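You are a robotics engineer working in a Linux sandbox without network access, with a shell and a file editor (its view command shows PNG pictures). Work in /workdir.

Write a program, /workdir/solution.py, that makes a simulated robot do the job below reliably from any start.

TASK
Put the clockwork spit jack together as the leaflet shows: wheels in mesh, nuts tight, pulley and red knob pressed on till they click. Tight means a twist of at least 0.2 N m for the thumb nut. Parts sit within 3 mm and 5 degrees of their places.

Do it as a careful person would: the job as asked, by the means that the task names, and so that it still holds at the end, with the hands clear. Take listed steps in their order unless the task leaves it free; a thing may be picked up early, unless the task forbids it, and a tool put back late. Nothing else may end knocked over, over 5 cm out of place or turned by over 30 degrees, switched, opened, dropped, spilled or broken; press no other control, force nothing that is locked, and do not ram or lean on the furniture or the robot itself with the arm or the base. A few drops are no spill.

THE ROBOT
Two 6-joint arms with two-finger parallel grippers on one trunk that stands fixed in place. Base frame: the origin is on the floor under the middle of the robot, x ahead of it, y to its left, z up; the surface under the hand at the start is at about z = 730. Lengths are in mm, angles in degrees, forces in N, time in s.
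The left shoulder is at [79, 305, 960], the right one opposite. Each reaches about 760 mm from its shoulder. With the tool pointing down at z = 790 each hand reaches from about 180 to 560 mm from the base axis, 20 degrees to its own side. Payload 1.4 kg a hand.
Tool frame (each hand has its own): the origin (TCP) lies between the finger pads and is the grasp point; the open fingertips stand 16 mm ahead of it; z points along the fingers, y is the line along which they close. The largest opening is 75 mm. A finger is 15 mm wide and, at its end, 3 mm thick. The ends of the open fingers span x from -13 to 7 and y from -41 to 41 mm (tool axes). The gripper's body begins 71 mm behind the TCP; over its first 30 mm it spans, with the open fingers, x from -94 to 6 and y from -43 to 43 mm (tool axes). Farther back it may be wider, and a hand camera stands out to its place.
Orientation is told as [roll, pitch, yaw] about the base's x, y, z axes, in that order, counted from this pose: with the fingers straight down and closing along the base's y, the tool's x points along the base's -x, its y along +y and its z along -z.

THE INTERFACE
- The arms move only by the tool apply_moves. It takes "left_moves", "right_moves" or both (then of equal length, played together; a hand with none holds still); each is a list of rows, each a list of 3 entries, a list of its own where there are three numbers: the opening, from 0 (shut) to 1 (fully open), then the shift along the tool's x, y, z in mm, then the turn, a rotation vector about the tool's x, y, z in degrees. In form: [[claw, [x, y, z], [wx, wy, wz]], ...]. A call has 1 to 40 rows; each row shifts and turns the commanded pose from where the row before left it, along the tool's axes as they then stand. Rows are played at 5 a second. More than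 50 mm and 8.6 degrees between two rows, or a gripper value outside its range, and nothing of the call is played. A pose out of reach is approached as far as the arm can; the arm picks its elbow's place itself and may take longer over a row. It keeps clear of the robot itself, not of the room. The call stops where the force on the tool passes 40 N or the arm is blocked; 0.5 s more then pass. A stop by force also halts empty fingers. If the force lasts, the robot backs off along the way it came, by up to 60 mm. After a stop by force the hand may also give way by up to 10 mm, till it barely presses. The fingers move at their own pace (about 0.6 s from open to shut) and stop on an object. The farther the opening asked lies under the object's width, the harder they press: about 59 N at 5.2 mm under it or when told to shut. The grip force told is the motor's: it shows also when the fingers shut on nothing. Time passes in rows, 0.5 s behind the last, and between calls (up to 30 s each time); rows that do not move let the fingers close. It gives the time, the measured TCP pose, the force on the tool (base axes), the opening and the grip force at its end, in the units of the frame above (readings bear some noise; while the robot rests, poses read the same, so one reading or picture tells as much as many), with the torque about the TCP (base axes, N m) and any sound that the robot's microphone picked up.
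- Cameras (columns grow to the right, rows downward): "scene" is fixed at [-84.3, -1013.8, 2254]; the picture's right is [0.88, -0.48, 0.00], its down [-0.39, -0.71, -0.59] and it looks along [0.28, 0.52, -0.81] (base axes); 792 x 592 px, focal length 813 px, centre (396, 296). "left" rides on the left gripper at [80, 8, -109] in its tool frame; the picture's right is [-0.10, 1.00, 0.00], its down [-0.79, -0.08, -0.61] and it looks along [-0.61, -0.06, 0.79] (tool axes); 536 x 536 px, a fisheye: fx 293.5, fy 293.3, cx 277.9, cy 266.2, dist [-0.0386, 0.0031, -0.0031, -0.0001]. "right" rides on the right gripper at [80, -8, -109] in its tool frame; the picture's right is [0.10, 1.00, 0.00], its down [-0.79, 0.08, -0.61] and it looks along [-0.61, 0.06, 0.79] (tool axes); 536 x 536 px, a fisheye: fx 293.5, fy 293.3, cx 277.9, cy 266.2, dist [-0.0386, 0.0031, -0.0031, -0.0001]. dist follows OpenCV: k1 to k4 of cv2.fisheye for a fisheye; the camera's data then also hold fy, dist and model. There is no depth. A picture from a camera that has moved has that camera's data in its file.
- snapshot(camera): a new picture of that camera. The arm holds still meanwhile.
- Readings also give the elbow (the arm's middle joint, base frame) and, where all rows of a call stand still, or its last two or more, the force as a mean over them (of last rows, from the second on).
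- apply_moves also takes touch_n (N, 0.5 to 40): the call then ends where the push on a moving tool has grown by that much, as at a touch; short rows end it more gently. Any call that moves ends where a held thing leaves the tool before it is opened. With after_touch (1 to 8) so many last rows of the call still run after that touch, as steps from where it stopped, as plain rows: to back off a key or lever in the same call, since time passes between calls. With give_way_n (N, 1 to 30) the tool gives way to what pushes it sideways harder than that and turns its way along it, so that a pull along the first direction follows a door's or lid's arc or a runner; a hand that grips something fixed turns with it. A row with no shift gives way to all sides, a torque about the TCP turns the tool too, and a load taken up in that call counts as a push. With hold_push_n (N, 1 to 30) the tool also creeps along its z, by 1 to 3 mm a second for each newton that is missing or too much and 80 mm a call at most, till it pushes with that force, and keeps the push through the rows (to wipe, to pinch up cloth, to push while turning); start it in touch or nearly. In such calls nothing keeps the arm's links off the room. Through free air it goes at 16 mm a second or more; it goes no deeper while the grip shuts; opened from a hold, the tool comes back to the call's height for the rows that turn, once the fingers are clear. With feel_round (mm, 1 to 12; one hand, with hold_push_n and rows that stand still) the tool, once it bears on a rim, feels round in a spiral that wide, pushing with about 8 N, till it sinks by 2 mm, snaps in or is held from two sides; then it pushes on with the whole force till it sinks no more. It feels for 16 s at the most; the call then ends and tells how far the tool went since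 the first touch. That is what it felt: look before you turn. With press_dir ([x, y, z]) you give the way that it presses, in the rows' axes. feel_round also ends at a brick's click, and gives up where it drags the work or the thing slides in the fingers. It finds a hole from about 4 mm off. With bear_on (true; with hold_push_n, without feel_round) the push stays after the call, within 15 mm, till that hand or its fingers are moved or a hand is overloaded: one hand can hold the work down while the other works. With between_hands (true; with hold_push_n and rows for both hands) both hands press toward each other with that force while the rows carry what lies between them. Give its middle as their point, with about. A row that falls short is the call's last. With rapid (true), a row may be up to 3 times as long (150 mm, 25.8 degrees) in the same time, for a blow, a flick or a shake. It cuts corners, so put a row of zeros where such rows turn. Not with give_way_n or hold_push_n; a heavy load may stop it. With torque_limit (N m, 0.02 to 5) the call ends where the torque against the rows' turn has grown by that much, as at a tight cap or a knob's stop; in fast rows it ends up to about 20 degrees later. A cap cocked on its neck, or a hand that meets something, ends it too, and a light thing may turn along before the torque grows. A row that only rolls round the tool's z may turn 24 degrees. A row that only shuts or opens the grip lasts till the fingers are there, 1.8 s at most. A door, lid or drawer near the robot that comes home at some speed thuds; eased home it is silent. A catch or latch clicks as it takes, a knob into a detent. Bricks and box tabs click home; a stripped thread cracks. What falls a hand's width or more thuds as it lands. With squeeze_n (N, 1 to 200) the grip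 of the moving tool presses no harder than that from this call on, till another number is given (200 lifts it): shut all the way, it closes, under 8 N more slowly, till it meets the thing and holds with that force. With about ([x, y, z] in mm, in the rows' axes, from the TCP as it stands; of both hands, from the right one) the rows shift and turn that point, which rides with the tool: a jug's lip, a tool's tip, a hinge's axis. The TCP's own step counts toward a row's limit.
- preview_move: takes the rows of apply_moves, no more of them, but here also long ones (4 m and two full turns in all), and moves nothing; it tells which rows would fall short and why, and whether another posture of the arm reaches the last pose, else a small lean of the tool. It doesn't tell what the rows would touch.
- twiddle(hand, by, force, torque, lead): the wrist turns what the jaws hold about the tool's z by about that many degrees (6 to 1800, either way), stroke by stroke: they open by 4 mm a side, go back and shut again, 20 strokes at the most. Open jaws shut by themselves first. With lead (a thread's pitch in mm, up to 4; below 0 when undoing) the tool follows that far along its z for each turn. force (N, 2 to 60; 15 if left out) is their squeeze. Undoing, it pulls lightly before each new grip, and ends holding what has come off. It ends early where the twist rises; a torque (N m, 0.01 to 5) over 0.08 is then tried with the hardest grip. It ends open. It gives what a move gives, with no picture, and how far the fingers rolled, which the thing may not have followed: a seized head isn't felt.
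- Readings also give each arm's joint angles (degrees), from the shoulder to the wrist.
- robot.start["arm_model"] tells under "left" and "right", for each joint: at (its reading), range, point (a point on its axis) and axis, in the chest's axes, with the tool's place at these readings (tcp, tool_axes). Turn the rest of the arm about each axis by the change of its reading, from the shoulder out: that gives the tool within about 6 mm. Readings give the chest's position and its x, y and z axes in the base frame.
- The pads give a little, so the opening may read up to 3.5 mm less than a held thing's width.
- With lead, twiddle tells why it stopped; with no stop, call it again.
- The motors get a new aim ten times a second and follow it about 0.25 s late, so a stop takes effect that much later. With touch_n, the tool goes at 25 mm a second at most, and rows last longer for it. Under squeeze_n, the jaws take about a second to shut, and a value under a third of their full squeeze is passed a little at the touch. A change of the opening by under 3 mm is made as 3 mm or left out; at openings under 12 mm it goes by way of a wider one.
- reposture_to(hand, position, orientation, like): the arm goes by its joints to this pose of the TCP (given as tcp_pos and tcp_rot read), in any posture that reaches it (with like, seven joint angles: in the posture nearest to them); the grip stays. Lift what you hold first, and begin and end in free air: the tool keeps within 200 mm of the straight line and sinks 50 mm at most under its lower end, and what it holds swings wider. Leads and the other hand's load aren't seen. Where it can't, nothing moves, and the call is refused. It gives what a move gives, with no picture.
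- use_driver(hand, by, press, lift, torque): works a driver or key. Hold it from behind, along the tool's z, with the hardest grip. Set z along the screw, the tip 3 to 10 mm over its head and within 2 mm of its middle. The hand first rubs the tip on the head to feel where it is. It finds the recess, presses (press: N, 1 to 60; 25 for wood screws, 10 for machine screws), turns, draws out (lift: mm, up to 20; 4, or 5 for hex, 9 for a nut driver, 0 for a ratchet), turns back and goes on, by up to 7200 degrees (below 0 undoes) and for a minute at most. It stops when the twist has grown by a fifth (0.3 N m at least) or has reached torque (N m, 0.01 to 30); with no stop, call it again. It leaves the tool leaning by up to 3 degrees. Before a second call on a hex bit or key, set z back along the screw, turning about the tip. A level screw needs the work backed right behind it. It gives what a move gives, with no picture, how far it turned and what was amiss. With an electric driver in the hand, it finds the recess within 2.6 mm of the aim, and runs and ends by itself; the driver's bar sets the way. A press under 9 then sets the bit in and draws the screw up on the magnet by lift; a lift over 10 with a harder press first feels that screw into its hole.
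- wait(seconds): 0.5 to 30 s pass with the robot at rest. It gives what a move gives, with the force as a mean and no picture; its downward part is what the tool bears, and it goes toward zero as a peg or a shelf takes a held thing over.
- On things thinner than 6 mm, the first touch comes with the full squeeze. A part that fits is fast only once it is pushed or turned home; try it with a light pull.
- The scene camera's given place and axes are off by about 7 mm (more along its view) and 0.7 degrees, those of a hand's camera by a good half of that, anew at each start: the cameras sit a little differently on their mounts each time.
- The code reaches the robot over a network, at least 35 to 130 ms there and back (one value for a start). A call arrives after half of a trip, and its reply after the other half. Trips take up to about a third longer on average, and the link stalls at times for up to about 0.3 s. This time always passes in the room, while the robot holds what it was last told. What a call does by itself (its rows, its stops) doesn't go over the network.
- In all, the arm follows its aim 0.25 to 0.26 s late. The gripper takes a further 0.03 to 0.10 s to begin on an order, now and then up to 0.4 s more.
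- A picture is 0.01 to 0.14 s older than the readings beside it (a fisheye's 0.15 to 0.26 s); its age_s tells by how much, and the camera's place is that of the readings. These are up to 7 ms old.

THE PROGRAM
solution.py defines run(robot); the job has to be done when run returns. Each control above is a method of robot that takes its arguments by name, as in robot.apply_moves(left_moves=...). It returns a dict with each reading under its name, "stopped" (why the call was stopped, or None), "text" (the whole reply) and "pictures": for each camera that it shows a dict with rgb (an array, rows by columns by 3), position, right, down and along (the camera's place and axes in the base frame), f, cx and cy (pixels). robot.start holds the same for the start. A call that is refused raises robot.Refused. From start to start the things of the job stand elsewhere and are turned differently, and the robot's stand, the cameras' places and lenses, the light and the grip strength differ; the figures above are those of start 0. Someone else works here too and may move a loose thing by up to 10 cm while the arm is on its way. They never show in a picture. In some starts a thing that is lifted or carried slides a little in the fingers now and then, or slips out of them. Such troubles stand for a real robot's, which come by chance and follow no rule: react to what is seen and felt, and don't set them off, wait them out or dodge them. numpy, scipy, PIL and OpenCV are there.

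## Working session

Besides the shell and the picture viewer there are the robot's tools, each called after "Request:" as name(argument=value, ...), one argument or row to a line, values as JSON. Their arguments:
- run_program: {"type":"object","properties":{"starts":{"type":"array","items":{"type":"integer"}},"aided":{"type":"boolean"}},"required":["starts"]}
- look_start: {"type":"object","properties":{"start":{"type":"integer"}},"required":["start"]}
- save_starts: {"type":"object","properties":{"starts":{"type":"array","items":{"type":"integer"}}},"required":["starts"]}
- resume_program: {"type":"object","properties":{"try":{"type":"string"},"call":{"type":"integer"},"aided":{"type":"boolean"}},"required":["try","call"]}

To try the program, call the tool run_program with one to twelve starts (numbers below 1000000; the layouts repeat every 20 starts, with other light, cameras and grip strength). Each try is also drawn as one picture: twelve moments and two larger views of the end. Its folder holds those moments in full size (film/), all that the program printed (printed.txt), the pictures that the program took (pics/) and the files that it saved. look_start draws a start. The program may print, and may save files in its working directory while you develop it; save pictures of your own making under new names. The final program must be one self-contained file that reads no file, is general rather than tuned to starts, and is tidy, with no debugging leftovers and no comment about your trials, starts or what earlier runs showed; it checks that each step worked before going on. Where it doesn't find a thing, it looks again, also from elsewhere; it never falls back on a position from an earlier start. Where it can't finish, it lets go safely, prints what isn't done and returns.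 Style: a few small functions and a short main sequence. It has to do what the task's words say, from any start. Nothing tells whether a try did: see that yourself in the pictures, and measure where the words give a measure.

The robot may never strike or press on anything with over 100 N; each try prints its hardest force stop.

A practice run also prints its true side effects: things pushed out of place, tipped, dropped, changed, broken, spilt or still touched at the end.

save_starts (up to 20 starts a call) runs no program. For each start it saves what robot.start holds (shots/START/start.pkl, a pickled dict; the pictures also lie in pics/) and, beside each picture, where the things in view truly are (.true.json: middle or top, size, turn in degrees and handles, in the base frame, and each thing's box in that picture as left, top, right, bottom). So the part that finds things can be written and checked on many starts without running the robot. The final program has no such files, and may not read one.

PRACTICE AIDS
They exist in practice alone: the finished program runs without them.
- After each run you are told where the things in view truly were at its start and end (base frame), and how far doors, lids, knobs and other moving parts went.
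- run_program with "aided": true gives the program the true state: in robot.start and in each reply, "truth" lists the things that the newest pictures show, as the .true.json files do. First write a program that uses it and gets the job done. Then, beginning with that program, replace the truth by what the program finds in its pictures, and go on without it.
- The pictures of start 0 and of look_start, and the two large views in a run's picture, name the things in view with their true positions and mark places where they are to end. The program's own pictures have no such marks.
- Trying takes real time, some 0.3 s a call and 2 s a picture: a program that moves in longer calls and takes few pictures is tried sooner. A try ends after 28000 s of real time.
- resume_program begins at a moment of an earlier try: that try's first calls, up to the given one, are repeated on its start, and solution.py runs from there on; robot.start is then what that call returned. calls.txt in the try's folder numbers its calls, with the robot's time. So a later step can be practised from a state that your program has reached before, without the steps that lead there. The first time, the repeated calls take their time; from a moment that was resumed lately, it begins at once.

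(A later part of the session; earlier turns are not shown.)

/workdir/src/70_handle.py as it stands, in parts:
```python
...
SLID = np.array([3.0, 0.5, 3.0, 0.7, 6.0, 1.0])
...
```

```bash
cd /workdir; cat > tr.sh <<'E'
#!/bin/bash
# tr.sh run : checkpoints and troubles, repeats folded
for d in /workdir/runs/$1*; do echo "--- ${d##*/}"; grep -E "TROUBLE|CRASH|SLID|!!|=====" $d/log.txt | grep -v "torque" | sed -E 's/## in hand.*SLID/SLID/; s/ [lr] [0-9]+ .*!! / /; s/## TROUBLE //; s/heard: //' | cut -c1-70 | awk '/=====/{printf "%s%s ", $4,$1; last=""; next}{n=$1; $1=""; if($0!=last) printf "<%s%s> ", n,$0; else printf "+"; last=$0}'; echo; done
E
chmod +x tr.sh; ./tr.sh 032; cat v/ghost.txt | cut -c1-230
```

```text
--- 032_start0
bring_frame[89] <[123] the frame isn't where it was> s0[151] <[155] the spring barrel isn't where it was> s1[189] s2[214] s3[235] s4[267] s5[343] s6[376] s7[404] s8[446] s9[554] <[658] the fingers missed the nut> +s10[781] <[784] the thumb nut isn't where it was> <[804] the arm doesn't get to its place> <[823] the thumb nut isn't where it was> +<[930] a thumb nut is nowhere to be seen> +++++++finished[1491] 
--- 032_start2
bring_frame[90] <[105] stops so far: 1 | stopped in row 6 (right hand): the arm was blo> <[107] stops so far: 1> +++++++s0[116] <[117] stops so far: 1> +++++++++++++++++++++++s1[144] <[145] stops so far: 1> ++++++++++++++++++++s2[169] <[170] stops so far: 1> ++++++<[177] the fingers missed the small wheel> <[178] stops so far: 1> ++++++<[188] the small wheel isn't where it was> <[189] stops so far: 1> ++++++++++++++++++++++++++++++++++++++++++s3[246] <[247] stops so far: 1> +++++++++++++++++++++++++s4[280] <[281] stops so far: 1> +++++++++++++++++++++s5[306] <[307] stops so far: 1> ++++++++++++++++++++++++++++++++++++++++++++++++s6[370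] <[371] stops so far: 1> +++++++++++++++++++++++s7[398] <[399] stops so far: 1> +++++++++++++++++++++++++++++++<[433] the bridge doesn't go home> <[434] stops so far: 1> ++++++++++++++++++++++++++++++++++++++++++++++++++++++<[528] a bridge is nowhere to be seen> <[529] stops so far: 1> +++++++++++++++++++++++++++++++++++++++++++++<[610] a bridge is nowhere to be seen> <[611] stops so far: 1> +++++++++++++++++++++++++++++++++++++++++++++<[692] a bridge is nowhere to be seen> <[693] stops so far: 1> +++++++++++++++++++++++++++++++++++++++++++++<[774] a bridge is nowhere to be seen> <[775] stops so far: 1> +++++++++++++++++++++++++++++++++++++++++++++<[856] a bridge is nowhere to be seen> <[857] stops so far: 1> +++++++++++++++++++++++++++++++++++++++++++++<[938] a bridge is nowhere to be seen> <[939] stops so far: 1> +++++++++++++++++++++++++++++++++++++++++++++<[1020] a bridge is nowhere to be seen> <[1021] stops so far: 1> +++++++++++++++++++++++++++++++++++++++++++++<[1102] a bridge is nowhere to be seen> <[1103] stops so far: 1> +++++++++++++++++++++++++++++++++++++++++++++<[1184] a bridge is nowhere to be seen> <[1185] stops so far: 1> +++++++++++++++++++++++++++++++++++++++++++++<[1266] a bridge is nowhere to be seen> <[1267] stops so far: 1> +++++++++++++++++++++++++++++++++++++++++++++<[1348] a bridge is nowhere to be seen> <[1349] stops so far: 1> +finished[1350] 
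--- 032_start3
bring_frame[89] s0[112] s1[150] s2[171] s3[191] s4[229] s5[313] s6[343] s7[366] s8[401] s9[533] <[669] stopped in row 1 (right hand): the held thing left the tool; the> s10[687] <[1180] a nut doesn't come tight> ++++<[3340] the fingers missed the nut> ++++++finished[3408] 
--- 032_start4
bring_frame[92] s0[113] s1[144] s2[175] s3[196] s4[258] <[279] SLID> s5[366] s6[391] s7[431] <[440] SLID> <[503] the bridge doesn't find its peg> <[592] a bridge is nowhere to be seen> ++++++++++finished[1404] 
--- 032_start5
bring_frame[90] s0[113] s1[149] <[170] SLID> <[181] the large wheel isn't where it was> s2[221] s3[246] s4[275] s5[298] s6[322] s7[343] s8[380] s9[588] <[681] the fingers missed the nut> +s10[748] s11[895] s12[939] <[948] stops so far: 1, the hardest at 40 N | stopped in row 3 (left ha> <[949] stops so far: 1, the hardest at 40 N> +++++++++++++++++++++++s13[975] <[976] stops so far: 1, the hardest at 40 N> +++++++++++++++++++++++++++++++++++++++s14[1019] <[1020] stops so far: 1, the hardest at 40 N> +++++++++++++++++++++++++++++++++++++++++++++++++++++++++++++++++++++++++++++++++++++++<[1121] the pulley doesn't find its peg> <[1122] stops so far: 1, the hardest at 40 N> +++++++++++++++++++++++++++++++++++++++++++++++++++++++++++++++++++++++++++++<[1207] the pulley doesn't find its peg> <[1208] stops so far: 1, the hardest at 40 N> +++++++++++++++++++++++++++++++++++++++++++++++++++++++++++++++++++++++++++++<[1293] the pulley doesn't find its peg> <[1294] stops so far: 1, the hardest at 40 N> +++++++++++++++++++++++++++++++++++++++++++++++++++++++++++++++++++++++++<[1375] the pulley doesn't find its peg> <[1376] stops so far: 1, the hardest at 40 N> ++++++++++++++++++++++++++++++++++++++++++++++++++++++++++++++++++++++++++<[1458] the pulley doesn't find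 its peg> <[1459] stops so far: 1, the hardest at 40 N> ++++++++++++++++++++++++++++++++++++++++++++++++++++++++++++++++++++++++++<[1541] the pulley doesn't find its peg> <[1542] stops so far: 1, the hardest at 40 N> ++++++++++++++++++++++++++++++++++++++++++++++++++++++++++++++++++++++++++++++++++<[1632] the pulley doesn't find its peg> <[1633] stops so far: 1, the hardest at 40 N> +++++++++++++++++++++++++++++++++++++++++++++++++++++++++++++++++++++++++++++++<[1720] the pulley doesn't find its peg> <[1721] stops so far: 1, the hardest at 40 N> ++++++++++++++++++++++++++++++++++++++++++++++++++++++++++++++++++++++++++++<[1805] the pulley doesn't find its peg> <[1806] stops so far: 1, the hardest at 40 N> +++++++++++++++++++++++++++++++++++++++++++++++++++++++++++++++++++++++++++++<[1891] the pulley doesn't find its peg> <[1892] stops so far: 1, the hardest at 40 N> +++++++++++++++++++++++<[1923] the frame isn't where it was> <[1924] stops so far: 1, the hardest at 40 N> +++++++++++++++++++++++++++++++++++<[1971] the frame isn't where it was> <[1972] stops so far: 1, the hardest at 40 N> ++++++++++++finished[1989] 
--- 032_start8
bring_frame[91] s0[114] s1[151] s2[170] s3[194] s4[235] s5[258] s6[282] s7[309] <[380] the bridge doesn't go home> <[474] a bridge is nowhere to be seen> ++++++++++finished[1265] 
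Traceback (most recent call last):
  File "/workdir/ghost.py", line 18, in <module>
    B.things.remove(t); m,T=examine(B,t.kind,t.middle,V); B.things.append(t)
                            ~~~~~~~^^^^^^^^^^^^^^^^^^^^^
  File "/workdir/src/62_look.py", line 31, in examine
    merit, T = recognise(kind, attitudes(kind), point, floors, views, bodies) if views else (0, None)
               ~~~~~~~~~^^^^^^^^^^^^^^^^^^^^^^^^^^^^^^^^^^^^^^^^^^^^^^^^^^^^^
  File "/workdir/ghost.py", line 6, in new
    m,T=old(kind,R,centre,floors,views,blockers)
        ~~~^^^^^^^^^^^^^^^^^^^^^^^^^^^^^^^^^^^^^
  File "/workdir/src/57_find.py", line 138, in recognise
    clues, guesses, best = [Evidence(view, centre, blockers, cell_for(kind)) for view in views], [], (0.0, None)
                            ~~~~~~~~^^^^^^^^^^^^^^^^^^^^^^^^^^^^^^^^^^^^^^^^
  File "/workdir/src/57_find.py", line 98, in __init__
    maps = np.dstack([60 * edges, 0.6 * pick_out(stuffs_in(view), view.project(grid) / 2)[..., :MAT]]) * free
                                                 ~~~~~~~~~^^^^^^
  File "/workdir/src/57_find.py", line 23, in stuffs_in
    tints = (view.tints() - view.arm.white)[::2, ::2]
                            ^^^^^^^^^^^^^^
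AttributeError: 'Arm' object has no attribute 'white'
Traceback (most recent call last):
  File "/workdir/ghost.py", line 18, in <module>
    B.things.remove(t); m,T=examine(B,t.kind,t.middle,V); B.things.append(t)
                            ~~~~~~~^^^^^^^^^^^^^^^^^^^^^
  File "/workdir/src/62_look.py", line 31, in examine
    merit, T = recognise(kind, attitudes(kind), point, floors, views, bodies) if views else (0, None)
               ~~~~~~~~~^^^^^^^^^^^^^^^^^^^^^^^^^^^^^^^^^^^^^^^^^^^^^^^^^^^^^
  File "/workdir/ghost.py", line 6, in new
    m,T=old(kind,R,centre,floors,views,blockers)
        ~~~^^^^^^^^^^^^^^^^^^^^^^^^^^^^^^^^^^^^^
  File "/workdir/src/57_find.py", line 138, in recognise
    clues, guesses, best = [Evidence(view, centre, blockers, cell_for(kind)) for view in views], [], (0.0, None)
                            ~~~~~~~~^^^^^^^^^^^^^^^^^^^^^^^^^^^^^^^^^^^^^^^^
  File "/workdir/src/57_find.py", line 98, in __init__
    maps = np.dstack([60 * edges, 0.6 * pick_out(stuffs_in(view), view.project(grid) / 2)[..., :MAT]]) * free
                                                 ~~~~~~~~~^^^^^^
  File "/workdir/src/57_find.py", line 23, in stuffs_in
    tints = (view.tints() - view.arm.white)[::2, ::2]
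                            ^^^^^^^^^^^^^^
AttributeError: 'Arm' object has no attribute 'white'
Traceback (most recent call last):
  File "/workdir/ghost.py", line 18, in <module>
    B.things.remove(t); m,T=examine(B,t.kind,t.middle,V); B.things.append(t)
                            ~~~~~~~^^^^^^^^^^^^^^^^^^^^^
  File "/workdir/src/62_look.py", line 31, in examine
    merit, T = recognise(kind, attitudes(kind), point, floors, views, bodies) if views else (0, None)
               ~~~~~~~~~^^^^^^^^^^^^^^^^^^^^^^^^^^^^^^^^^^^^^^^^^^^^^^^^^^^^^
  File "/workdir/ghost.py", line 6, in new
    m,T=old(kind,R,centre,floors,views,blockers)
        ~~~^^^^^^^^^^^^^^^^^^^^^^^^^^^^^^^^^^^^^
  File "/workdir/src/57_find.py", line 138, in recognise
    clues, guesses, best = [Evidence(view, centre, blockers, cell_for(kind)) for view in views], [], (0.0, None)
                            ~~~~~~~~^^^^^^^^^^^^^^^^^^^^^^^^^^^^^^^^^^^^^^^^
  File "/workdir/src/57_find.py", line 98, in __init__
    maps = np.dstack([60 * edges, 0.6 * pick_out(stuffs_in(view), view.project(grid) / 2)[..., :MAT]]) * free
                                                 ~~~~~~~~~^^^^^^
  File "/workdir/src/57_find.py", line 23, in stuffs_in
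    tints = (view.tints() - view.arm.white)[::2, ::2]
                            ^^^^^^^^^^^^^^
AttributeError: 'Arm' object has no attribute 'white'
Traceback (most recent call last):
  File "/workdir/ghost.py", line 18, in <module>
    B.things.remove(t); m,T=examine(B,t.kind,t.middle,V); B.things.append(t)
                            ~~~~~~~^^^^^^^^^^^^^^^^^^^^^
  File "/workdir/src/62_look.py", line 31, in examine
    merit, T = recognise(kind, attitudes(kind), point, floors, views, bodies) if views else (0, None)
               ~~~~~~~~~^^^^^^^^^^^^^^^^^^^^^^^^^^^^^^^^^^^^^^^^^^^^^^^^^^^^^
  File "/workdir/ghost.py", line 6, in new
    m,T=old(kind,R,centre,floors,views,blockers)
        ~~~^^^^^^^^^^^^^^^^^^^^^^^^^^^^^^^^^^^^^
  File "/workdir/src/57_find.py", line 138, in recognise
    clues, guesses, best = [Evidence(view, centre, blockers, cell_for(kind)) for view in views], [], (0.0, None)
                            ~~~~~~~~^^^^^^^^^^^^^^^^^^^^^^^^^^^^^^^^^^^^^^^^
  File "/workdir/src/57_find.py", line 98, in __init__
    maps = np.dstack([60 * edges, 0.6 * pick_out(stuffs_in(view), view.project(grid) / 2)[..., :MAT]]) * free
                                                 ~~~~~~~~~^^^^^^
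  File "/workdir/src/57_find.py", line 23, in stuffs_in
    tints = (view.tints() - view.arm.white)[::2, ::2]
                            ^^^^^^^^^^^^^^
AttributeError: 'Arm' object has no attribute 'white'
Traceback (most recent call last):
  File "/workdir/ghost.py", line 18, in <module>
    B.things.remove(t); m,T=examine(B,t.kind,t.middle,V); B.things.append(t)
                            ~~~~~~~^^^^^^^^^^^^^^^^^^^^^
  File "/workdir/src/62_look.py", line 31, in examine
    merit, T = recognise(kind, attitudes(kind), point, floors, views, bodies) if views else (0, None)
               ~~~~~~~~~^^^^^^^^^^^^^^^^^^^^^^^^^^^^^^^^^^^^^^^^^^^^^^^^^^^^^
  File "/workdir/ghost.py", line 6, in new
    m,T=old(kind,R,centre,floors,views,blockers)
        ~~~^^^^^^^^^^^^^^^^^^^^^^^^^^^^^^^^^^^^^
  File "/workdir/src/57_find.py", line 138, in recognise
    clues, guesses, best = [Evidence(view, centre, blockers, cell_for(kind)) for view in views], [], (0.0, None)
                            ~~~~~~~~^^^^^^^^^^^^^^^^^^^^^^^^^^^^^^^^^^^^^^^^
  File "/workdir/src/57_find.py", line 98, in __init__
    maps = np.dstack([60 * edges, 0.6 * pick_out(stuffs_in(view), view.project(grid) / 2)[..., :MAT]]) * free
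                                                 ~~~~~~~~~^^^^^^
  File "/workdir/src/57_find.py", line 23, in stuffs_in
    tints = (view.tints() - view.arm.white)[::2, ::2]
                            ^^^^^^^^^^^^^^
AttributeError: 'Arm' object has no attribute 'white'
Traceback (most recent call last):
  File "/workdir/ghost.py", line 18, in <module>
    B.things.remove(t); m,T=examine(B,t.kind,t.middle,V); B.things.append(t)
                            ~~~~~~~^^^^^^^^^^^^^^^^^^^^^
  File "/workdir/src/62_look.py", line 31, in examine
    merit, T = recognise(kind, attitudes(kind), point, floors, views, bodies) if views else (0, None)
               ~~~~~~~~~^^^^^^^^^^^^^^^^^^^^^^^^^^^^^^^^^^^^^^^^^^^^^^^^^^^^^
  File "/workdir/ghost.py", line 6, in new
    m,T=old(kind,R,centre,floors,views,blockers)
        ~~~^^^^^^^^^^^^^^^^^^^^^^^^^^^^^^^^^^^^^
  File "/workdir/src/57_find.py", line 138, in recognise
    clues, guesses, best = [Evidence(view, centre, blockers, cell_for(kind)) for view in views], [], (0.0, None)
                            ~~~~~~~~^^^^^^^^^^^^^^^^^^^^^^^^^^^^^^^^^^^^^^^^
  File "/workdir/src/57_find.py", line 98, in __init__
    maps = np.dstack([60 * edges, 0.6 * pick_out(stuffs_in(view), view.project(grid) / 2)[..., :MAT]]) * free
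                                                 ~~~~~~~~~^^^^^^
  File "/workdir/src/57_find.py", line 23, in stuffs_in
    tints = (view.tints() - view.arm.white)[::2, ::2]
                            ^^^^^^^^^^^^^^
AttributeError: 'Arm' object has no attribute 'white'
Traceback (most recent call last):
  File "/workdir/ghost.py", line 18, in <module>
    B.things.remove(t); m,T=examine(B,t.kind,t.middle,V); B.things.append(t)
                            ~~~~~~~^^^^^^^^^^^^^^^^^^^^^
  File "/workdir/src/62_look.py", line 31, in examine
    merit, T = recognise(kind, attitudes(kind), point, floors, views, bodies) if views else (0, None)
               ~~~~~~~~~^^^^^^^^^^^^^^^^^^^^^^^^^^^^^^^^^^^^^^^^^^^^^^^^^^^^^
  File "/workdir/ghost.py", line 6, in new
    m,T=old(kind,R,centre,floors,views,blockers)
        ~~~^^^^^^^^^^^^^^^^^^^^^^^^^^^^^^^^^^^^^
  File "/workdir/src/57_find.py", line 138, in recognise
    clues, guesses, best = [Evidence(view, centre, blockers, cell_for(kind)) for view in views], [], (0.0, None)
                            ~~~~~~~~^^^^^^^^^^^^^^^^^^^^^^^^^^^^^^^^^^^^^^^^
  File "/workdir/src/57_find.py", line 98, in __init__
    maps = np.dstack([60 * edges, 0.6 * pick_out(stuffs_in(view), view.project(grid) / 2)[..., :MAT]]) * free
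                                                 ~~~~~~~~~^^^^^^
  File "/workdir/src/57_find.py", line 23, in stuffs_in
    tints = (view.tints() - view.arm.white)[::2, ::2]
                            ^^^^^^^^^^^^^^
AttributeError: 'Arm' object has no attribute 'white'
Traceback (most recent call last):
  File "/workdir/ghost.py", line 18, in <module>
    B.things.remove(t); m,T=examine(B,t.kind,t.middle,V); B.things.append(t)
                            ~~~~~~~^^^^^^^^^^^^^^^^^^^^^
  File "/workdir/src/62_look.py", line 31, in examine
    merit, T = recognise(kind, attitudes(kind), point, floors, views, bodies) if views else (0, None)
               ~~~~~~~~~^^^^^^^^^^^^^^^^^^^^^^^^^^^^^^^^^^^^^^^^^^^^^^^^^^^^^
< truncated lines 161-179 >
...iews else (0, None)
               ~~~~~~~~~^^^^^^^^^^^^^^^^^^^^^^^^^^^^^^^^^^^^^^^^^^^^^^^^^^^^^
  File "/workdir/ghost.py", line 6, in new
    m,T=old(kind,R,centre,floors,views,blockers)
        ~~~^^^^^^^^^^^^^^^^^^^^^^^^^^^^^^^^^^^^^
  File "/workdir/src/57_find.py", line 138, in recognise
    clues, guesses, best = [Evidence(view, centre, blockers, cell_for(kind)) for view in views], [], (0.0, None)
                            ~~~~~~~~^^^^^^^^^^^^^^^^^^^^^^^^^^^^^^^^^^^^^^^^
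  File "/workdir/src/57_find.py", line 98, in __init__
    maps = np.dstack([60 * edges, 0.6 * pick_out(stuffs_in(view), view.project(grid) / 2)[..., :MAT]]) * free
                                                 ~~~~~~~~~^^^^^^
  File "/workdir/src/57_find.py", line 23, in stuffs_in
    tints = (view.tints() - view.arm.white)[::2, ::2]
                            ^^^^^^^^^^^^^^
AttributeError: 'Arm' object has no attribute 'white'
Traceback (most recent call last):
  File "/workdir/ghost.py", line 18, in <module>
    B.things.remove(t); m,T=examine(B,t.kind,t.middle,V); B.things.append(t)
                            ~~~~~~~^^^^^^^^^^^^^^^^^^^^^
  File "/workdir/src/62_look.py", line 31, in examine
    merit, T = recognise(kind, attitudes(kind), point, floors, views, bodies) if views else (0, None)
               ~~~~~~~~~^^^^^^^^^^^^^^^^^^^^^^^^^^^^^^^^^^^^^^^^^^^^^^^^^^^^^
  File "/workdir/ghost.py", line 6, in new
    m,T=old(kind,R,centre,floors,views,blockers)
        ~~~^^^^^^^^^^^^^^^^^^^^^^^^^^^^^^^^^^^^^
  File "/workdir/src/57_find.py", line 138, in recognise
    clues, guesses, best = [Evidence(view, centre, blockers, cell_for(kind)) for view in views], [], (0.0, None)
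                            ~~~~~~~~^^^^^^^^^^^^^^^^^^^^^^^^^^^^^^^^^^^^^^^^
  File "/workdir/src/57_find.py", line 98, in __init__
    maps = np.dstack([60 * edges, 0.6 * pick_out(stuffs_in(view), view.project(grid) / 2)[..., :MAT]]) * free
                                                 ~~~~~~~~~^^^^^^
  File "/workdir/src/57_find.py", line 23, in stuffs_in
    tints = (view.tints() - view.arm.white)[::2, ::2]
                            ^^^^^^^^^^^^^^
AttributeError: 'Arm' object has no attribute 'white'
Traceback (most recent call last):
  File "/workdir/ghost.py", line 18, in <module>
    B.things.remove(t); m,T=examine(B,t.kind,t.middle,V); B.things.append(t)
                            ~~~~~~~^^^^^^^^^^^^^^^^^^^^^
  File "/workdir/src/62_look.py", line 31, in examine
    merit, T = recognise(kind, attitudes(kind), point, floors, views, bodies) if views else (0, None)
               ~~~~~~~~~^^^^^^^^^^^^^^^^^^^^^^^^^^^^^^^^^^^^^^^^^^^^^^^^^^^^^
  File "/workdir/ghost.py", line 6, in new
    m,T=old(kind,R,centre,floors,views,blockers)
        ~~~^^^^^^^^^^^^^^^^^^^^^^^^^^^^^^^^^^^^^
  File "/workdir/src/57_find.py", line 138, in recognise
    clues, guesses, best = [Evidence(view, centre, blockers, cell_for(kind)) for view in views], [], (0.0, None)
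                            ~~~~~~~~^^^^^^^^^^^^^^^^^^^^^^^^^^^^^^^^^^^^^^^^
  File "/workdir/src/57_find.py", line 98, in __init__
    maps = np.dstack([60 * edges, 0.6 * pick_out(stuffs_in(view), view.project(grid) / 2)[..., :MAT]]) * free
                                                 ~~~~~~~~~^^^^^^
  File "/workdir/src/57_find.py", line 23, in stuffs_in
    tints = (view.tints() - view.arm.white)[::2, ::2]
                            ^^^^^^^^^^^^^^
AttributeError: 'Arm' object has no attribute 'white'
Traceback (most recent call last):
  File "/workdir/ghost.py", line 18, in <module>
    B.things.remove(t); m,T=examine(B,t.kind,t.middle,V); B.things.append(t)
                            ~~~~~~~^^^^^^^^^^^^^^^^^^^^^
  File "/workdir/src/62_look.py", line 31, in examine
    merit, T = recognise(kind, attitudes(kind), point, floors, views, bodies) if views else (0, None)
               ~~~~~~~~~^^^^^^^^^^^^^^^^^^^^^^^^^^^^^^^^^^^^^^^^^^^^^^^^^^^^^
  File "/workdir/ghost.py", line 6, in new
    m,T=old(kind,R,centre,floors,views,blockers)
        ~~~^^^^^^^^^^^^^^^^^^^^^^^^^^^^^^^^^^^^^
  File "/workdir/src/57_find.py", line 138, in recognise
    clues, guesses, best = [Evidence(view, centre, blockers, cell_for(kind)) for view in views], [], (0.0, None)
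                            ~~~~~~~~^^^^^^^^^^^^^^^^^^^^^^^^^^^^^^^^^^^^^^^^
  File "/workdir/src/57_find.py", line 98, in __init__
    maps = np.dstack([60 * edges, 0.6 * pick_out(stuffs_in(view), view.project(grid) / 2)[..., :MAT]]) * free
                                                 ~~~~~~~~~^^^^^^
  File "/workdir/src/57_find.py", line 23, in stuffs_in
    tints = (view.tints() - view.arm.white)[::2, ::2]
                            ^^^^^^^^^^^^^^
AttributeError: 'Arm' object has no attribute 'white'
Traceback (most recent call last):
  File "/workdir/ghost.py", line 18, in <module>
    B.things.remove(t); m,T=examine(B,t.kind,t.middle,V); B.things.append(t)
                            ~~~~~~~^^^^^^^^^^^^^^^^^^^^^
  File "/workdir/src/62_look.py", line 31, in examine
    merit, T = recognise(kind, attitudes(kind), point, floors, views, bodies) if views else (0, None)
               ~~~~~~~~~^^^^^^^^^^^^^^^^^^^^^^^^^^^^^^^^^^^^^^^^^^^^^^^^^^^^^
  File "/workdir/ghost.py", line 6, in new
    m,T=old(kind,R,centre,floors,views,blockers)
        ~~~^^^^^^^^^^^^^^^^^^^^^^^^^^^^^^^^^^^^^
  File "/workdir/src/57_find.py", line 138, in recognise
    clues, guesses, best = [Evidence(view, centre, blockers, cell_for(kind)) for view in views], [], (0.0, None)
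                            ~~~~~~~~^^^^^^^^^^^^^^^^^^^^^^^^^^^^^^^^^^^^^^^^
  File "/workdir/src/57_find.py", line 98, in __init__
    maps = np.dstack([60 * edges, 0.6 * pick_out(stuffs_in(view), view.project(grid) / 2)[..., :MAT]]) * free
                                                 ~~~~~~~~~^^^^^^
  File "/workdir/src/57_find.py", line 23, in stuffs_in
    tints = (view.tints() - view.arm.white)[::2, ::2]
                            ^^^^^^^^^^^^^^
AttributeError: 'Arm' object has no attribute 'white'
Traceback (most recent call last):
  File "/workdir/ghost.py", line 18, in <module>
    B.things.remove(t); m,T=examine(B,t.kind,t.middle,V); B.things.append(t)
                            ~~~~~~~^^^^^^^^^^^^^^^^^^^^^
  File "/workdir/src/62_look.py", line 31, in examine
    merit, T = recognise(kind, attitudes(kind), point, floors, views, bodies) if views else (0, None)
               ~~~~~~~~~^^^^^^^^^^^^^^^^^^^^^^^^^^^^^^^^^^^^^^^^^^^^^^^^^^^^^
  File "/workdir/ghost.py", line 6, in new
    m,T=old(kind,R,centre,floors,views,blockers)
        ~~~^^^^^^^^^^^^^^^^^^^^^^^^^^^^^^^^^^^^^
  File "/workdir/src/57_find.py", line 138, in recognise
    clues, guesses, best = [Evidence(view, centre, blockers, cell_for(kind)) for view in views], [], (0.0, None)
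                            ~~~~~~~~^^^^^^^^^^^^^^^^^^^^^^^^^^^^^^^^^^^^^^^^
  File "/workdir/src/57_find.py", line 98, in __init__
    maps = np.dstack([60 * edges, 0.6 * pick_out(stuffs_in(view), view.project(grid) / 2)[..., :MAT]]) * free
                                                 ~~~~~~~~~^^^^^^
  File "/workdir/src/57_find.py", line 23, in stuffs_in
    tints = (view.tints() - view.arm.white)[::2, ::2]
                            ^^^^^^^^^^^^^^
AttributeError: 'Arm' object has no attribute 'white'
Traceback (most recent call last):
  File "/workdir/ghost.py", line 18, in <module>
    B.things.remove(t); m,T=examine(B,t.kind,t.middle,V); B.things.append(t)
                            ~~~~~~~^^^^^^^^^^^^^^^^^^^^^
  File "/workdir/src/62_look.py", line 31, in examine
    merit, T = recognise(kind, attitudes(kind), point, floors, views, bodies) if views else (0, None)
               ~~~~~~~~~^^^^^^^^^^^^^^^^^^^^^^^^^^^^^^^^^^^^^^^^^^^^^^^^^^^^^
  File "/workdir/ghost.py", line 6, in new
    m,T=old(kind,R,centre,floors,views,blockers)
        ~~~^^^^^^^^^^^^^^^^^^^^^^^^^^^^^^^^^^^^^
  File "/workdir/src/57_find.py", line 138, in recognise
    clues, guesses, best = [Evidence(view, centre, blockers, cell_for(kind)) for view in views], [], (0.0, None)
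                            ~~~~~~~~^^^^^^^^^^^^^^^^^^^^^^^^^^^^^^^^^^^^^^^^
  File "/workdir/src/57_find.py", line 98, in __init__
    maps = np.dstack([60 * edges, 0.6 * pick_out(stuffs_in(view), view.project(grid) / 2)[..., :MAT]]) * free
                                                 ~~~~~~~~~^^^^^^
  File "/workdir/src/57_find.py", line 23, in stuffs_in
    tints = (view.tints() - view.arm.white)[::2, ::2]
                            ^^^^^^^^^^^^^^
AttributeError: 'Arm' object has no attribute 'white'
Traceback (most recent call last):
  File "/workdir/ghost.py", line 18, in <module>
    B.things.remove(t); m,T=examine(B,t.kind,t.middle,V); B.things.append(t)
                            ~~~~~~~^^^^^^^^^^^^^^^^^^^^^
  File "/workdir/src/62_look.py", line 31, in examine
    merit, T = recognise(kind, attitudes(kind), point, floors, views, bodies) if views else (0, None)
               ~~~~~~~~~^^^^^^^^^^^^^^^^^^^^^^^^^^^^^^^^^^^^^^^^^^^^^^^^^^^^^
  File "/workdir/ghost.py", line 6, in new
    m,T=old(kind,R,centre,floors,views,blockers)
        ~~~^^^^^^^^^^^^^^^^^^^^^^^^^^^^^^^^^^^^^
  File "/workdir/src/57_find.py", line 138, in recognise
    clues, guesses, best = [Evidence(view, centre, blockers, cell_for(kind)) for view in views], [], (0.0, None)
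                            ~~~~~~~~^^^^^^^^^^^^^^^^^^^^^^^^^^^^^^^^^^^^^^^^
  File "/workdir/src/57_find.py", line 98, in __init__
    maps = np.dstack([60 * edges, 0.6 * pick_out(stuffs_in(view), view.project(grid) / 2)[..., :MAT]]) * free
                                                 ~~~~~~~~~^^^^^^
  File "/workdir/src/57_find.py", line 23, in stuffs_in
    tints = (view.tints() - view.arm.white)[::2, ::2]
                            ^^^^^^^^^^^^^^
AttributeError: 'Arm' object has no attribute 'white'
Traceback (most recent call last):
  File "/workdir/ghost.py", line 18, in <module>
    B.things.remove(t); m,T=examine(B,t.kind,t.middle,V); B.things.append(t)
                            ~~~~~~~^^^^^^^^^^^^^^^^^^^^^
  File "/workdir/src/62_look.py", line 31, in examine
    merit, T = recognise(kind, attitudes(kind), point, floors, views, bodies) if views else (0, None)
               ~~~~~~~~~^^^^^^^^^^^^^^^^^^^^^^^^^^^^^^^^^^^^^^^^^^^^^^^^^^^^^
  File "/workdir/ghost.py", line 6, in new
    m,T=old(kind,R,centre,floors,views,blockers)
        ~~~^^^^^^^^^^^^^^^^^^^^^^^^^^^^^^^^^^^^^
  File "/workdir/src/57_find.py", line 138, in recognise
    clues, guesses, best = [Evidence(view, centre, blockers, cell_for(kind)) for view in views], [], (0.0, None)
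                            ~~~~~~~~^^^^^^^^^^^^^^^^^^^^^^^^^^^^^^^^^^^^^^^^
  File "/workdir/src/57_find.py", line 98, in __init__
    maps = np.dstack([60 * edges, 0.6 * pick_out(stuffs_in(view), view.project(grid) / 2)[..., :MAT]]) * free
                                                 ~~~~~~~~~^^^^^^
  File "/workdir/src/57_find.py", line 23, in stuffs_in
    tints = (view.tints() - view.arm.white)[::2, ::2]
                            ^^^^^^^^^^^^^^
AttributeError: 'Arm' object has no attribute 'white'
Traceback (most recent call last):
  File "/workdir/ghost.py", line 18, in <module>
    B.things.remove(t); m,T=examine(B,t.kind,t.middle,V); B.things.append(t)
                            ~~~~~~~^^^^^^^^^^^^^^^^^^^^^
  File "/workdir/src/62_look.py", line 31, in examine
    merit, T = recognise(kind, attitudes(kind), point, floors, views, bodies) if views else (0, None)
               ~~~~~~~~~^^^^^^^^^^^^^^^^^^^^^^^^^^^^^^^^^^^^^^^^^^^^^^^^^^^^^
  File "/workdir/ghost.py", line 6, in new
    m,T=old(kind,R,centre,floors,views,blockers)
        ~~~^^^^^^^^^^^^^^^^^^^^^^^^^^^^^^^^^^^^^
  File "/workdir/src/57_find.py", line 138, in recognise
    clues, guesses, best = [Evidence(view, centre, blockers, cell_for(kind)) for view in views], [], (0.0, None)
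                            ~~~~~~~~^^^^^^^^^^^^^^^^^^^^^^^^^^^^^^^^^^^^^^^^
  File "/workdir/src/57_find.py", line 98, in __init__
    maps = np.dstack([60 * edges, 0.6 * pick_out(stuffs_in(view), view.project(grid) / 2)[..., :MAT]]) * free
                                                 ~~~~~~~~~^^^^^^
  File "/workdir/src/57_find.py", line 23, in stuffs_in
    tints = (view.tints() - view.arm.white)[::2, ::2]
                            ^^^^^^^^^^^^^^
AttributeError: 'Arm' object has no attribute 'white'
Traceback (most recent call last):
  File "/workdir/ghost.py", line 18, in <module>
    B.things.remove(t); m,T=examine(B,t.kind,t.middle,V); B.things.append(t)
                            ~~~~~~~^^^^^^^^^^^^^^^^^^^^^
  File "/workdir/src/62_look.py", line 31, in examine
    merit, T = recognise(kind, attitudes(kind), point, floors, views, bodies) if views else (0, None)
               ~~~~~~~~~^^^^^^^^^^^^^^^^^^^^^^^^^^^^^^^^^^^^^^^^^^^^^^^^^^^^^
  File "/workdir/ghost.py", line 6, in new
    m,T=old(kind,R,centre,floors,views,blockers)
        ~~~^^^^^^^^^^^^^^^^^^^^^^^^^^^^^^^^^^^^^
  File "/workdir/src/57_find.py", line 138, in recognise
    clues, guesses, best = [Evidence(view, centre, blockers, cell_for(kind)) for view in views], [], (0.0, None)
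                            ~~~~~~~~^^^^^^^^^^^^^^^^^^^^^^^^^^^^^^^^^^^^^^^^
  File "/workdir/src/57_find.py", line 98, in __init__
    maps = np.dstack([60 * edges, 0.6 * pick_out(stuffs_in(view), view.project(grid) / 2)[..., :MAT]]) * free
                                                 ~~~~~~~~~^^^^^^
  File "/workdir/src/57_find.py", line 23, in stuffs_in
    tints = (view.tints() - view.arm.white)[::2, ::2]
                            ^^^^^^^^^^^^^^
AttributeError: 'Arm' object has no attribute 'white'
Traceback (most recent call last):
  File "/workdir/ghost.py", line 18, in <module>
    B.things.remove(t); m,T=examine(B,t.kind,t.middle,V); B.things.append(t)
                            ~~~~~~~^^^^^^^^^^^^^^^^^^^^^
  File "/workdir/src/62_look.py", line 31, in examine
    merit, T = recognise(kind, attitudes(kind), point, floors, views, bodies) if views else (0, None)
               ~~~~~~~~~^^^^^^^^^^^^^^^^^^^^^^^^^^^^^^^^^^^^^^^^^^^^^^^^^^^^^
  File "/workdir/ghost.py", line 6, in new
    m,T=old(kind,R,centre,floors,views,blockers)
        ~~~^^^^^^^^^^^^^^^^^^^^^^^^^^^^^^^^^^^^^
  File "/workdir/src/57_find.py", line 138, in recognise
    clues, guesses, best = [Evidence(view, centre, blockers, cell_for(kind)) for view in views], [], (0.0, None)
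                            ~~~~~~~~^^^^^^^^^^^^^^^^^^^^^^^^^^^^^^^^^^^^^^^^
  File "/workdir/src/57_find.py", line 98, in __init__
    maps = np.dstack([60 * edges, 0.6 * pick_out(stuffs_in(view), view.project(grid) / 2)[..., :MAT]]) * free
                                                 ~~~~~~~~~^^^^^^
  File "/workdir/src/57_find.py", line 23, in stuffs_in
    tints = (view.tints() - view.arm.white)[::2, ::2]
                            ^^^^^^^^^^^^^^
AttributeError: 'Arm' object has no attribute 'white'
```

```bash
cd /workdir && ls && cat tr.sh && cat t/common.py && wc -l src/*
```

```text
_e.py
_s.py
_t.py
_t2.py
_t3.py
_t4.py
ba.py
base.py
build.py
ck.py
dev.py
dry.py
ed.py
errm.py
ghost.py
kin.py
m_frame.py
m_grip.py
m_grip2.py
m_parts.py
meas.py
mont.py
pics
runs
sheet.py
shots
solution.py
src
st.py
start0
summ.py
t
tr.sh
v
#!/bin/bash
# tr.sh run : checkpoints and troubles, repeats folded
for d in /workdir/runs/$1*; do echo "--- ${d##*/}"; grep -E "TROUBLE|CRASH|SLID|!!|=====" $d/log.txt | grep -v "torque" | sed -E 's/## in hand.*SLID/SLID/; s/ [lr] [0-9]+ .*!! / /; s/## TROUBLE //; s/heard: //' | cut -c1-70 | awk '/=====/{printf "%s%s ", $4,$1; last=""; next}{n=$1; $1=""; if($0!=last) printf "<%s%s> ", n,$0; else printf "+"; last=$0}'; echo; done
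import pickle,time,sys,io,glob,traceback,os,resource
np.set_printoptions(precision=1,suppress=True,linewidth=220,legacy='1.25')
cv2.setNumThreads(1)
G=globals()
class Rec:
    def __init__(s,robot,n=0): s.r=robot; s.start=robot.start; s.Refused=robot.Refused; s.n=n; s.f=open('log.txt','w',buffering=1); s.truth=robot.start.get('truth') or []; G['LOG']=s; s.clock=0
    def say(s,*a): print(f'[{s.n}]',*a,file=s.f)
    def __getattr__(s,name):
        def call(**k):
            r=getattr(s.r,name)(**k); s.n+=name!='preview_move'
            if r.get('truth'): s.truth=r['truth']
            if name!='snapshot':
                side=k.get('hand') or ('left' if 'left_moves' in k else 'right'); o={a:b for a,b in k.items() if 'moves' not in a}; s.clock=r.get('clock')
                extra=[l for l in r['text'].split('\n') if l and 'joints allow' not in l and not l.startswith(('left_','right_','clock','chest','truth'))]
                s.say(side[0],len(k.get(side+'_moves',[])),o or '',r.get(side+'_tcp_pos'),'F',r.get(side+'_wrist_force'),'M',r.get(side+'_torque'),'w',r.get(side+'_gripper_width'),r.get(side+'_gripper_force'),'!! '*bool(extra)+' | '.join(extra)[:300])
            return r
        return call
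def say(*a): LOG.say('##',*a)
class Pk(pickle.Pickler):
    def persistent_id(s,o):
        if isinstance(o,(Rec,)): return 'LOG'
        if isinstance(o,Seat): return ('seat',SEATS.index(o))
        if isinstance(o,(type,Shape,Kind)):
            for k,v in G.items():
                if v is o: return k
class Upk(pickle.Unpickler):
    def persistent_load(s,k): return SEATS[k[1]] if isinstance(k,tuple) else G[k]
def keep(name,o):
    o.known=(None,None)
    for a in o.arms: a.picture=dict(a.picture,rgb=np.zeros((536,536,0),np.uint8))
    Pk(open(f'{name}.pk','wb')).dump((LOG.n,o)); say('=====',name,'clock',LOG.clock,'cpu',round(time.process_time()),'MB',resource.getrusage(0).ru_maxrss//1024,time.strftime('%H:%M'))
def back(robot,path):
    Rec(robot); LOG.n,o=Upk(open(path,'rb')).load()
    for a in o.arms: a.clicked=False; a.wish=None; a.shunned=[]
    return o
def snap(v,c,half,things,name):
    c=np.array(c,float); z=unit(c-v.eye); x=unit(np.cross(z,UP)) if abs(z[2])<0.97 else unit(np.cross(v.T[:3,1],z)); y=np.cross(z,x); scale=150/half
    a,b=np.meshgrid((np.arange(300)-150)/scale,(np.arange(300)-150)/scale); im=cv2.remap(v.rgb,v.project(c+a[...,None]*x+b[...,None]*y).astype(np.float32),None,cv2.INTER_CUBIC)
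    im=(255*(im/255)**.65).astype(np.uint8); L=np.linalg.norm(c-v.eye)
    for k,(s,T) in enumerate(things):
        for p in v.trace(s,T,[t for j,t in enumerate(things) if j!=k],2.5)[0]-v.eye:
            u=int(round(p@x/(p@z)*L*scale+150)); w=int(round(p@y/(p@z)*L*scale+150))
            if 0<=u<299 and 0<=w<299: im[w:w+1+(half<60),u:u+1+(half<60)]=[(0,255,0),(255,0,255),(0,255,255),(255,0,0)][k%4]
    cv2.putText(im,f'{LOG.n} {name}',(2,14),0,.5,(255,255,0),1); cv2.imwrite(f'x{LOG.n:04d}_{name.split()[0]}.jpg',im[...,::-1])
    G.setdefault('VIEWS',open('views.pk','wb')); pickle.dump((LOG.n,name,v.arm.side,v.q,v.width,v.T,[T for s,T in things],LOG.truth),VIEWS); VIEWS.flush()
_persist=persist
def persist(bench,step,*a):
    keep('s%d'%SEATS.index(a[0]) if a else step.__name__,bench); return _persist(bench,step,*a)
_run=run
def run(robot):
    try: _run(Rec(robot))
    except Exception: say('CRASH',traceback.format_exc()); raise
    say('===== finished',LOG.clock,round(time.process_time()),time.strftime('%H:%M'))
def resume(robot,path,last=17):
    B=back(robot,path); name=os.path.basename(path)[:-3]; first=int(name[1:]) if name[0]=='s' else 0
    try:
        if name=='bring_frame': persist(B,bring_frame)
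        for seat in SEATS[first:last]: persist(B,fill,seat)
        keep('s%d'%last,B)
    except Exception: say('CRASH',traceback.format_exc()); raise
    for a in B.arms: B.park(a)
    12 src/05_head.py
    99 src/10_geometry.py
   122 src/20_shapes.py
    68 src/25_models.py
    77 src/27_kinds.py
   108 src/30_views.py
   202 src/40_arm.py
    27 src/50_fit.py
    98 src/55_calib.py
   159 src/57_find.py
   185 src/60_bench.py
   198 src/62_look.py
   106 src/65_plan.py
   135 src/70_handle.py
   207 src/75_seat.py
    80 src/80_main.py
    14 src/90_run.py
  1897 total
```

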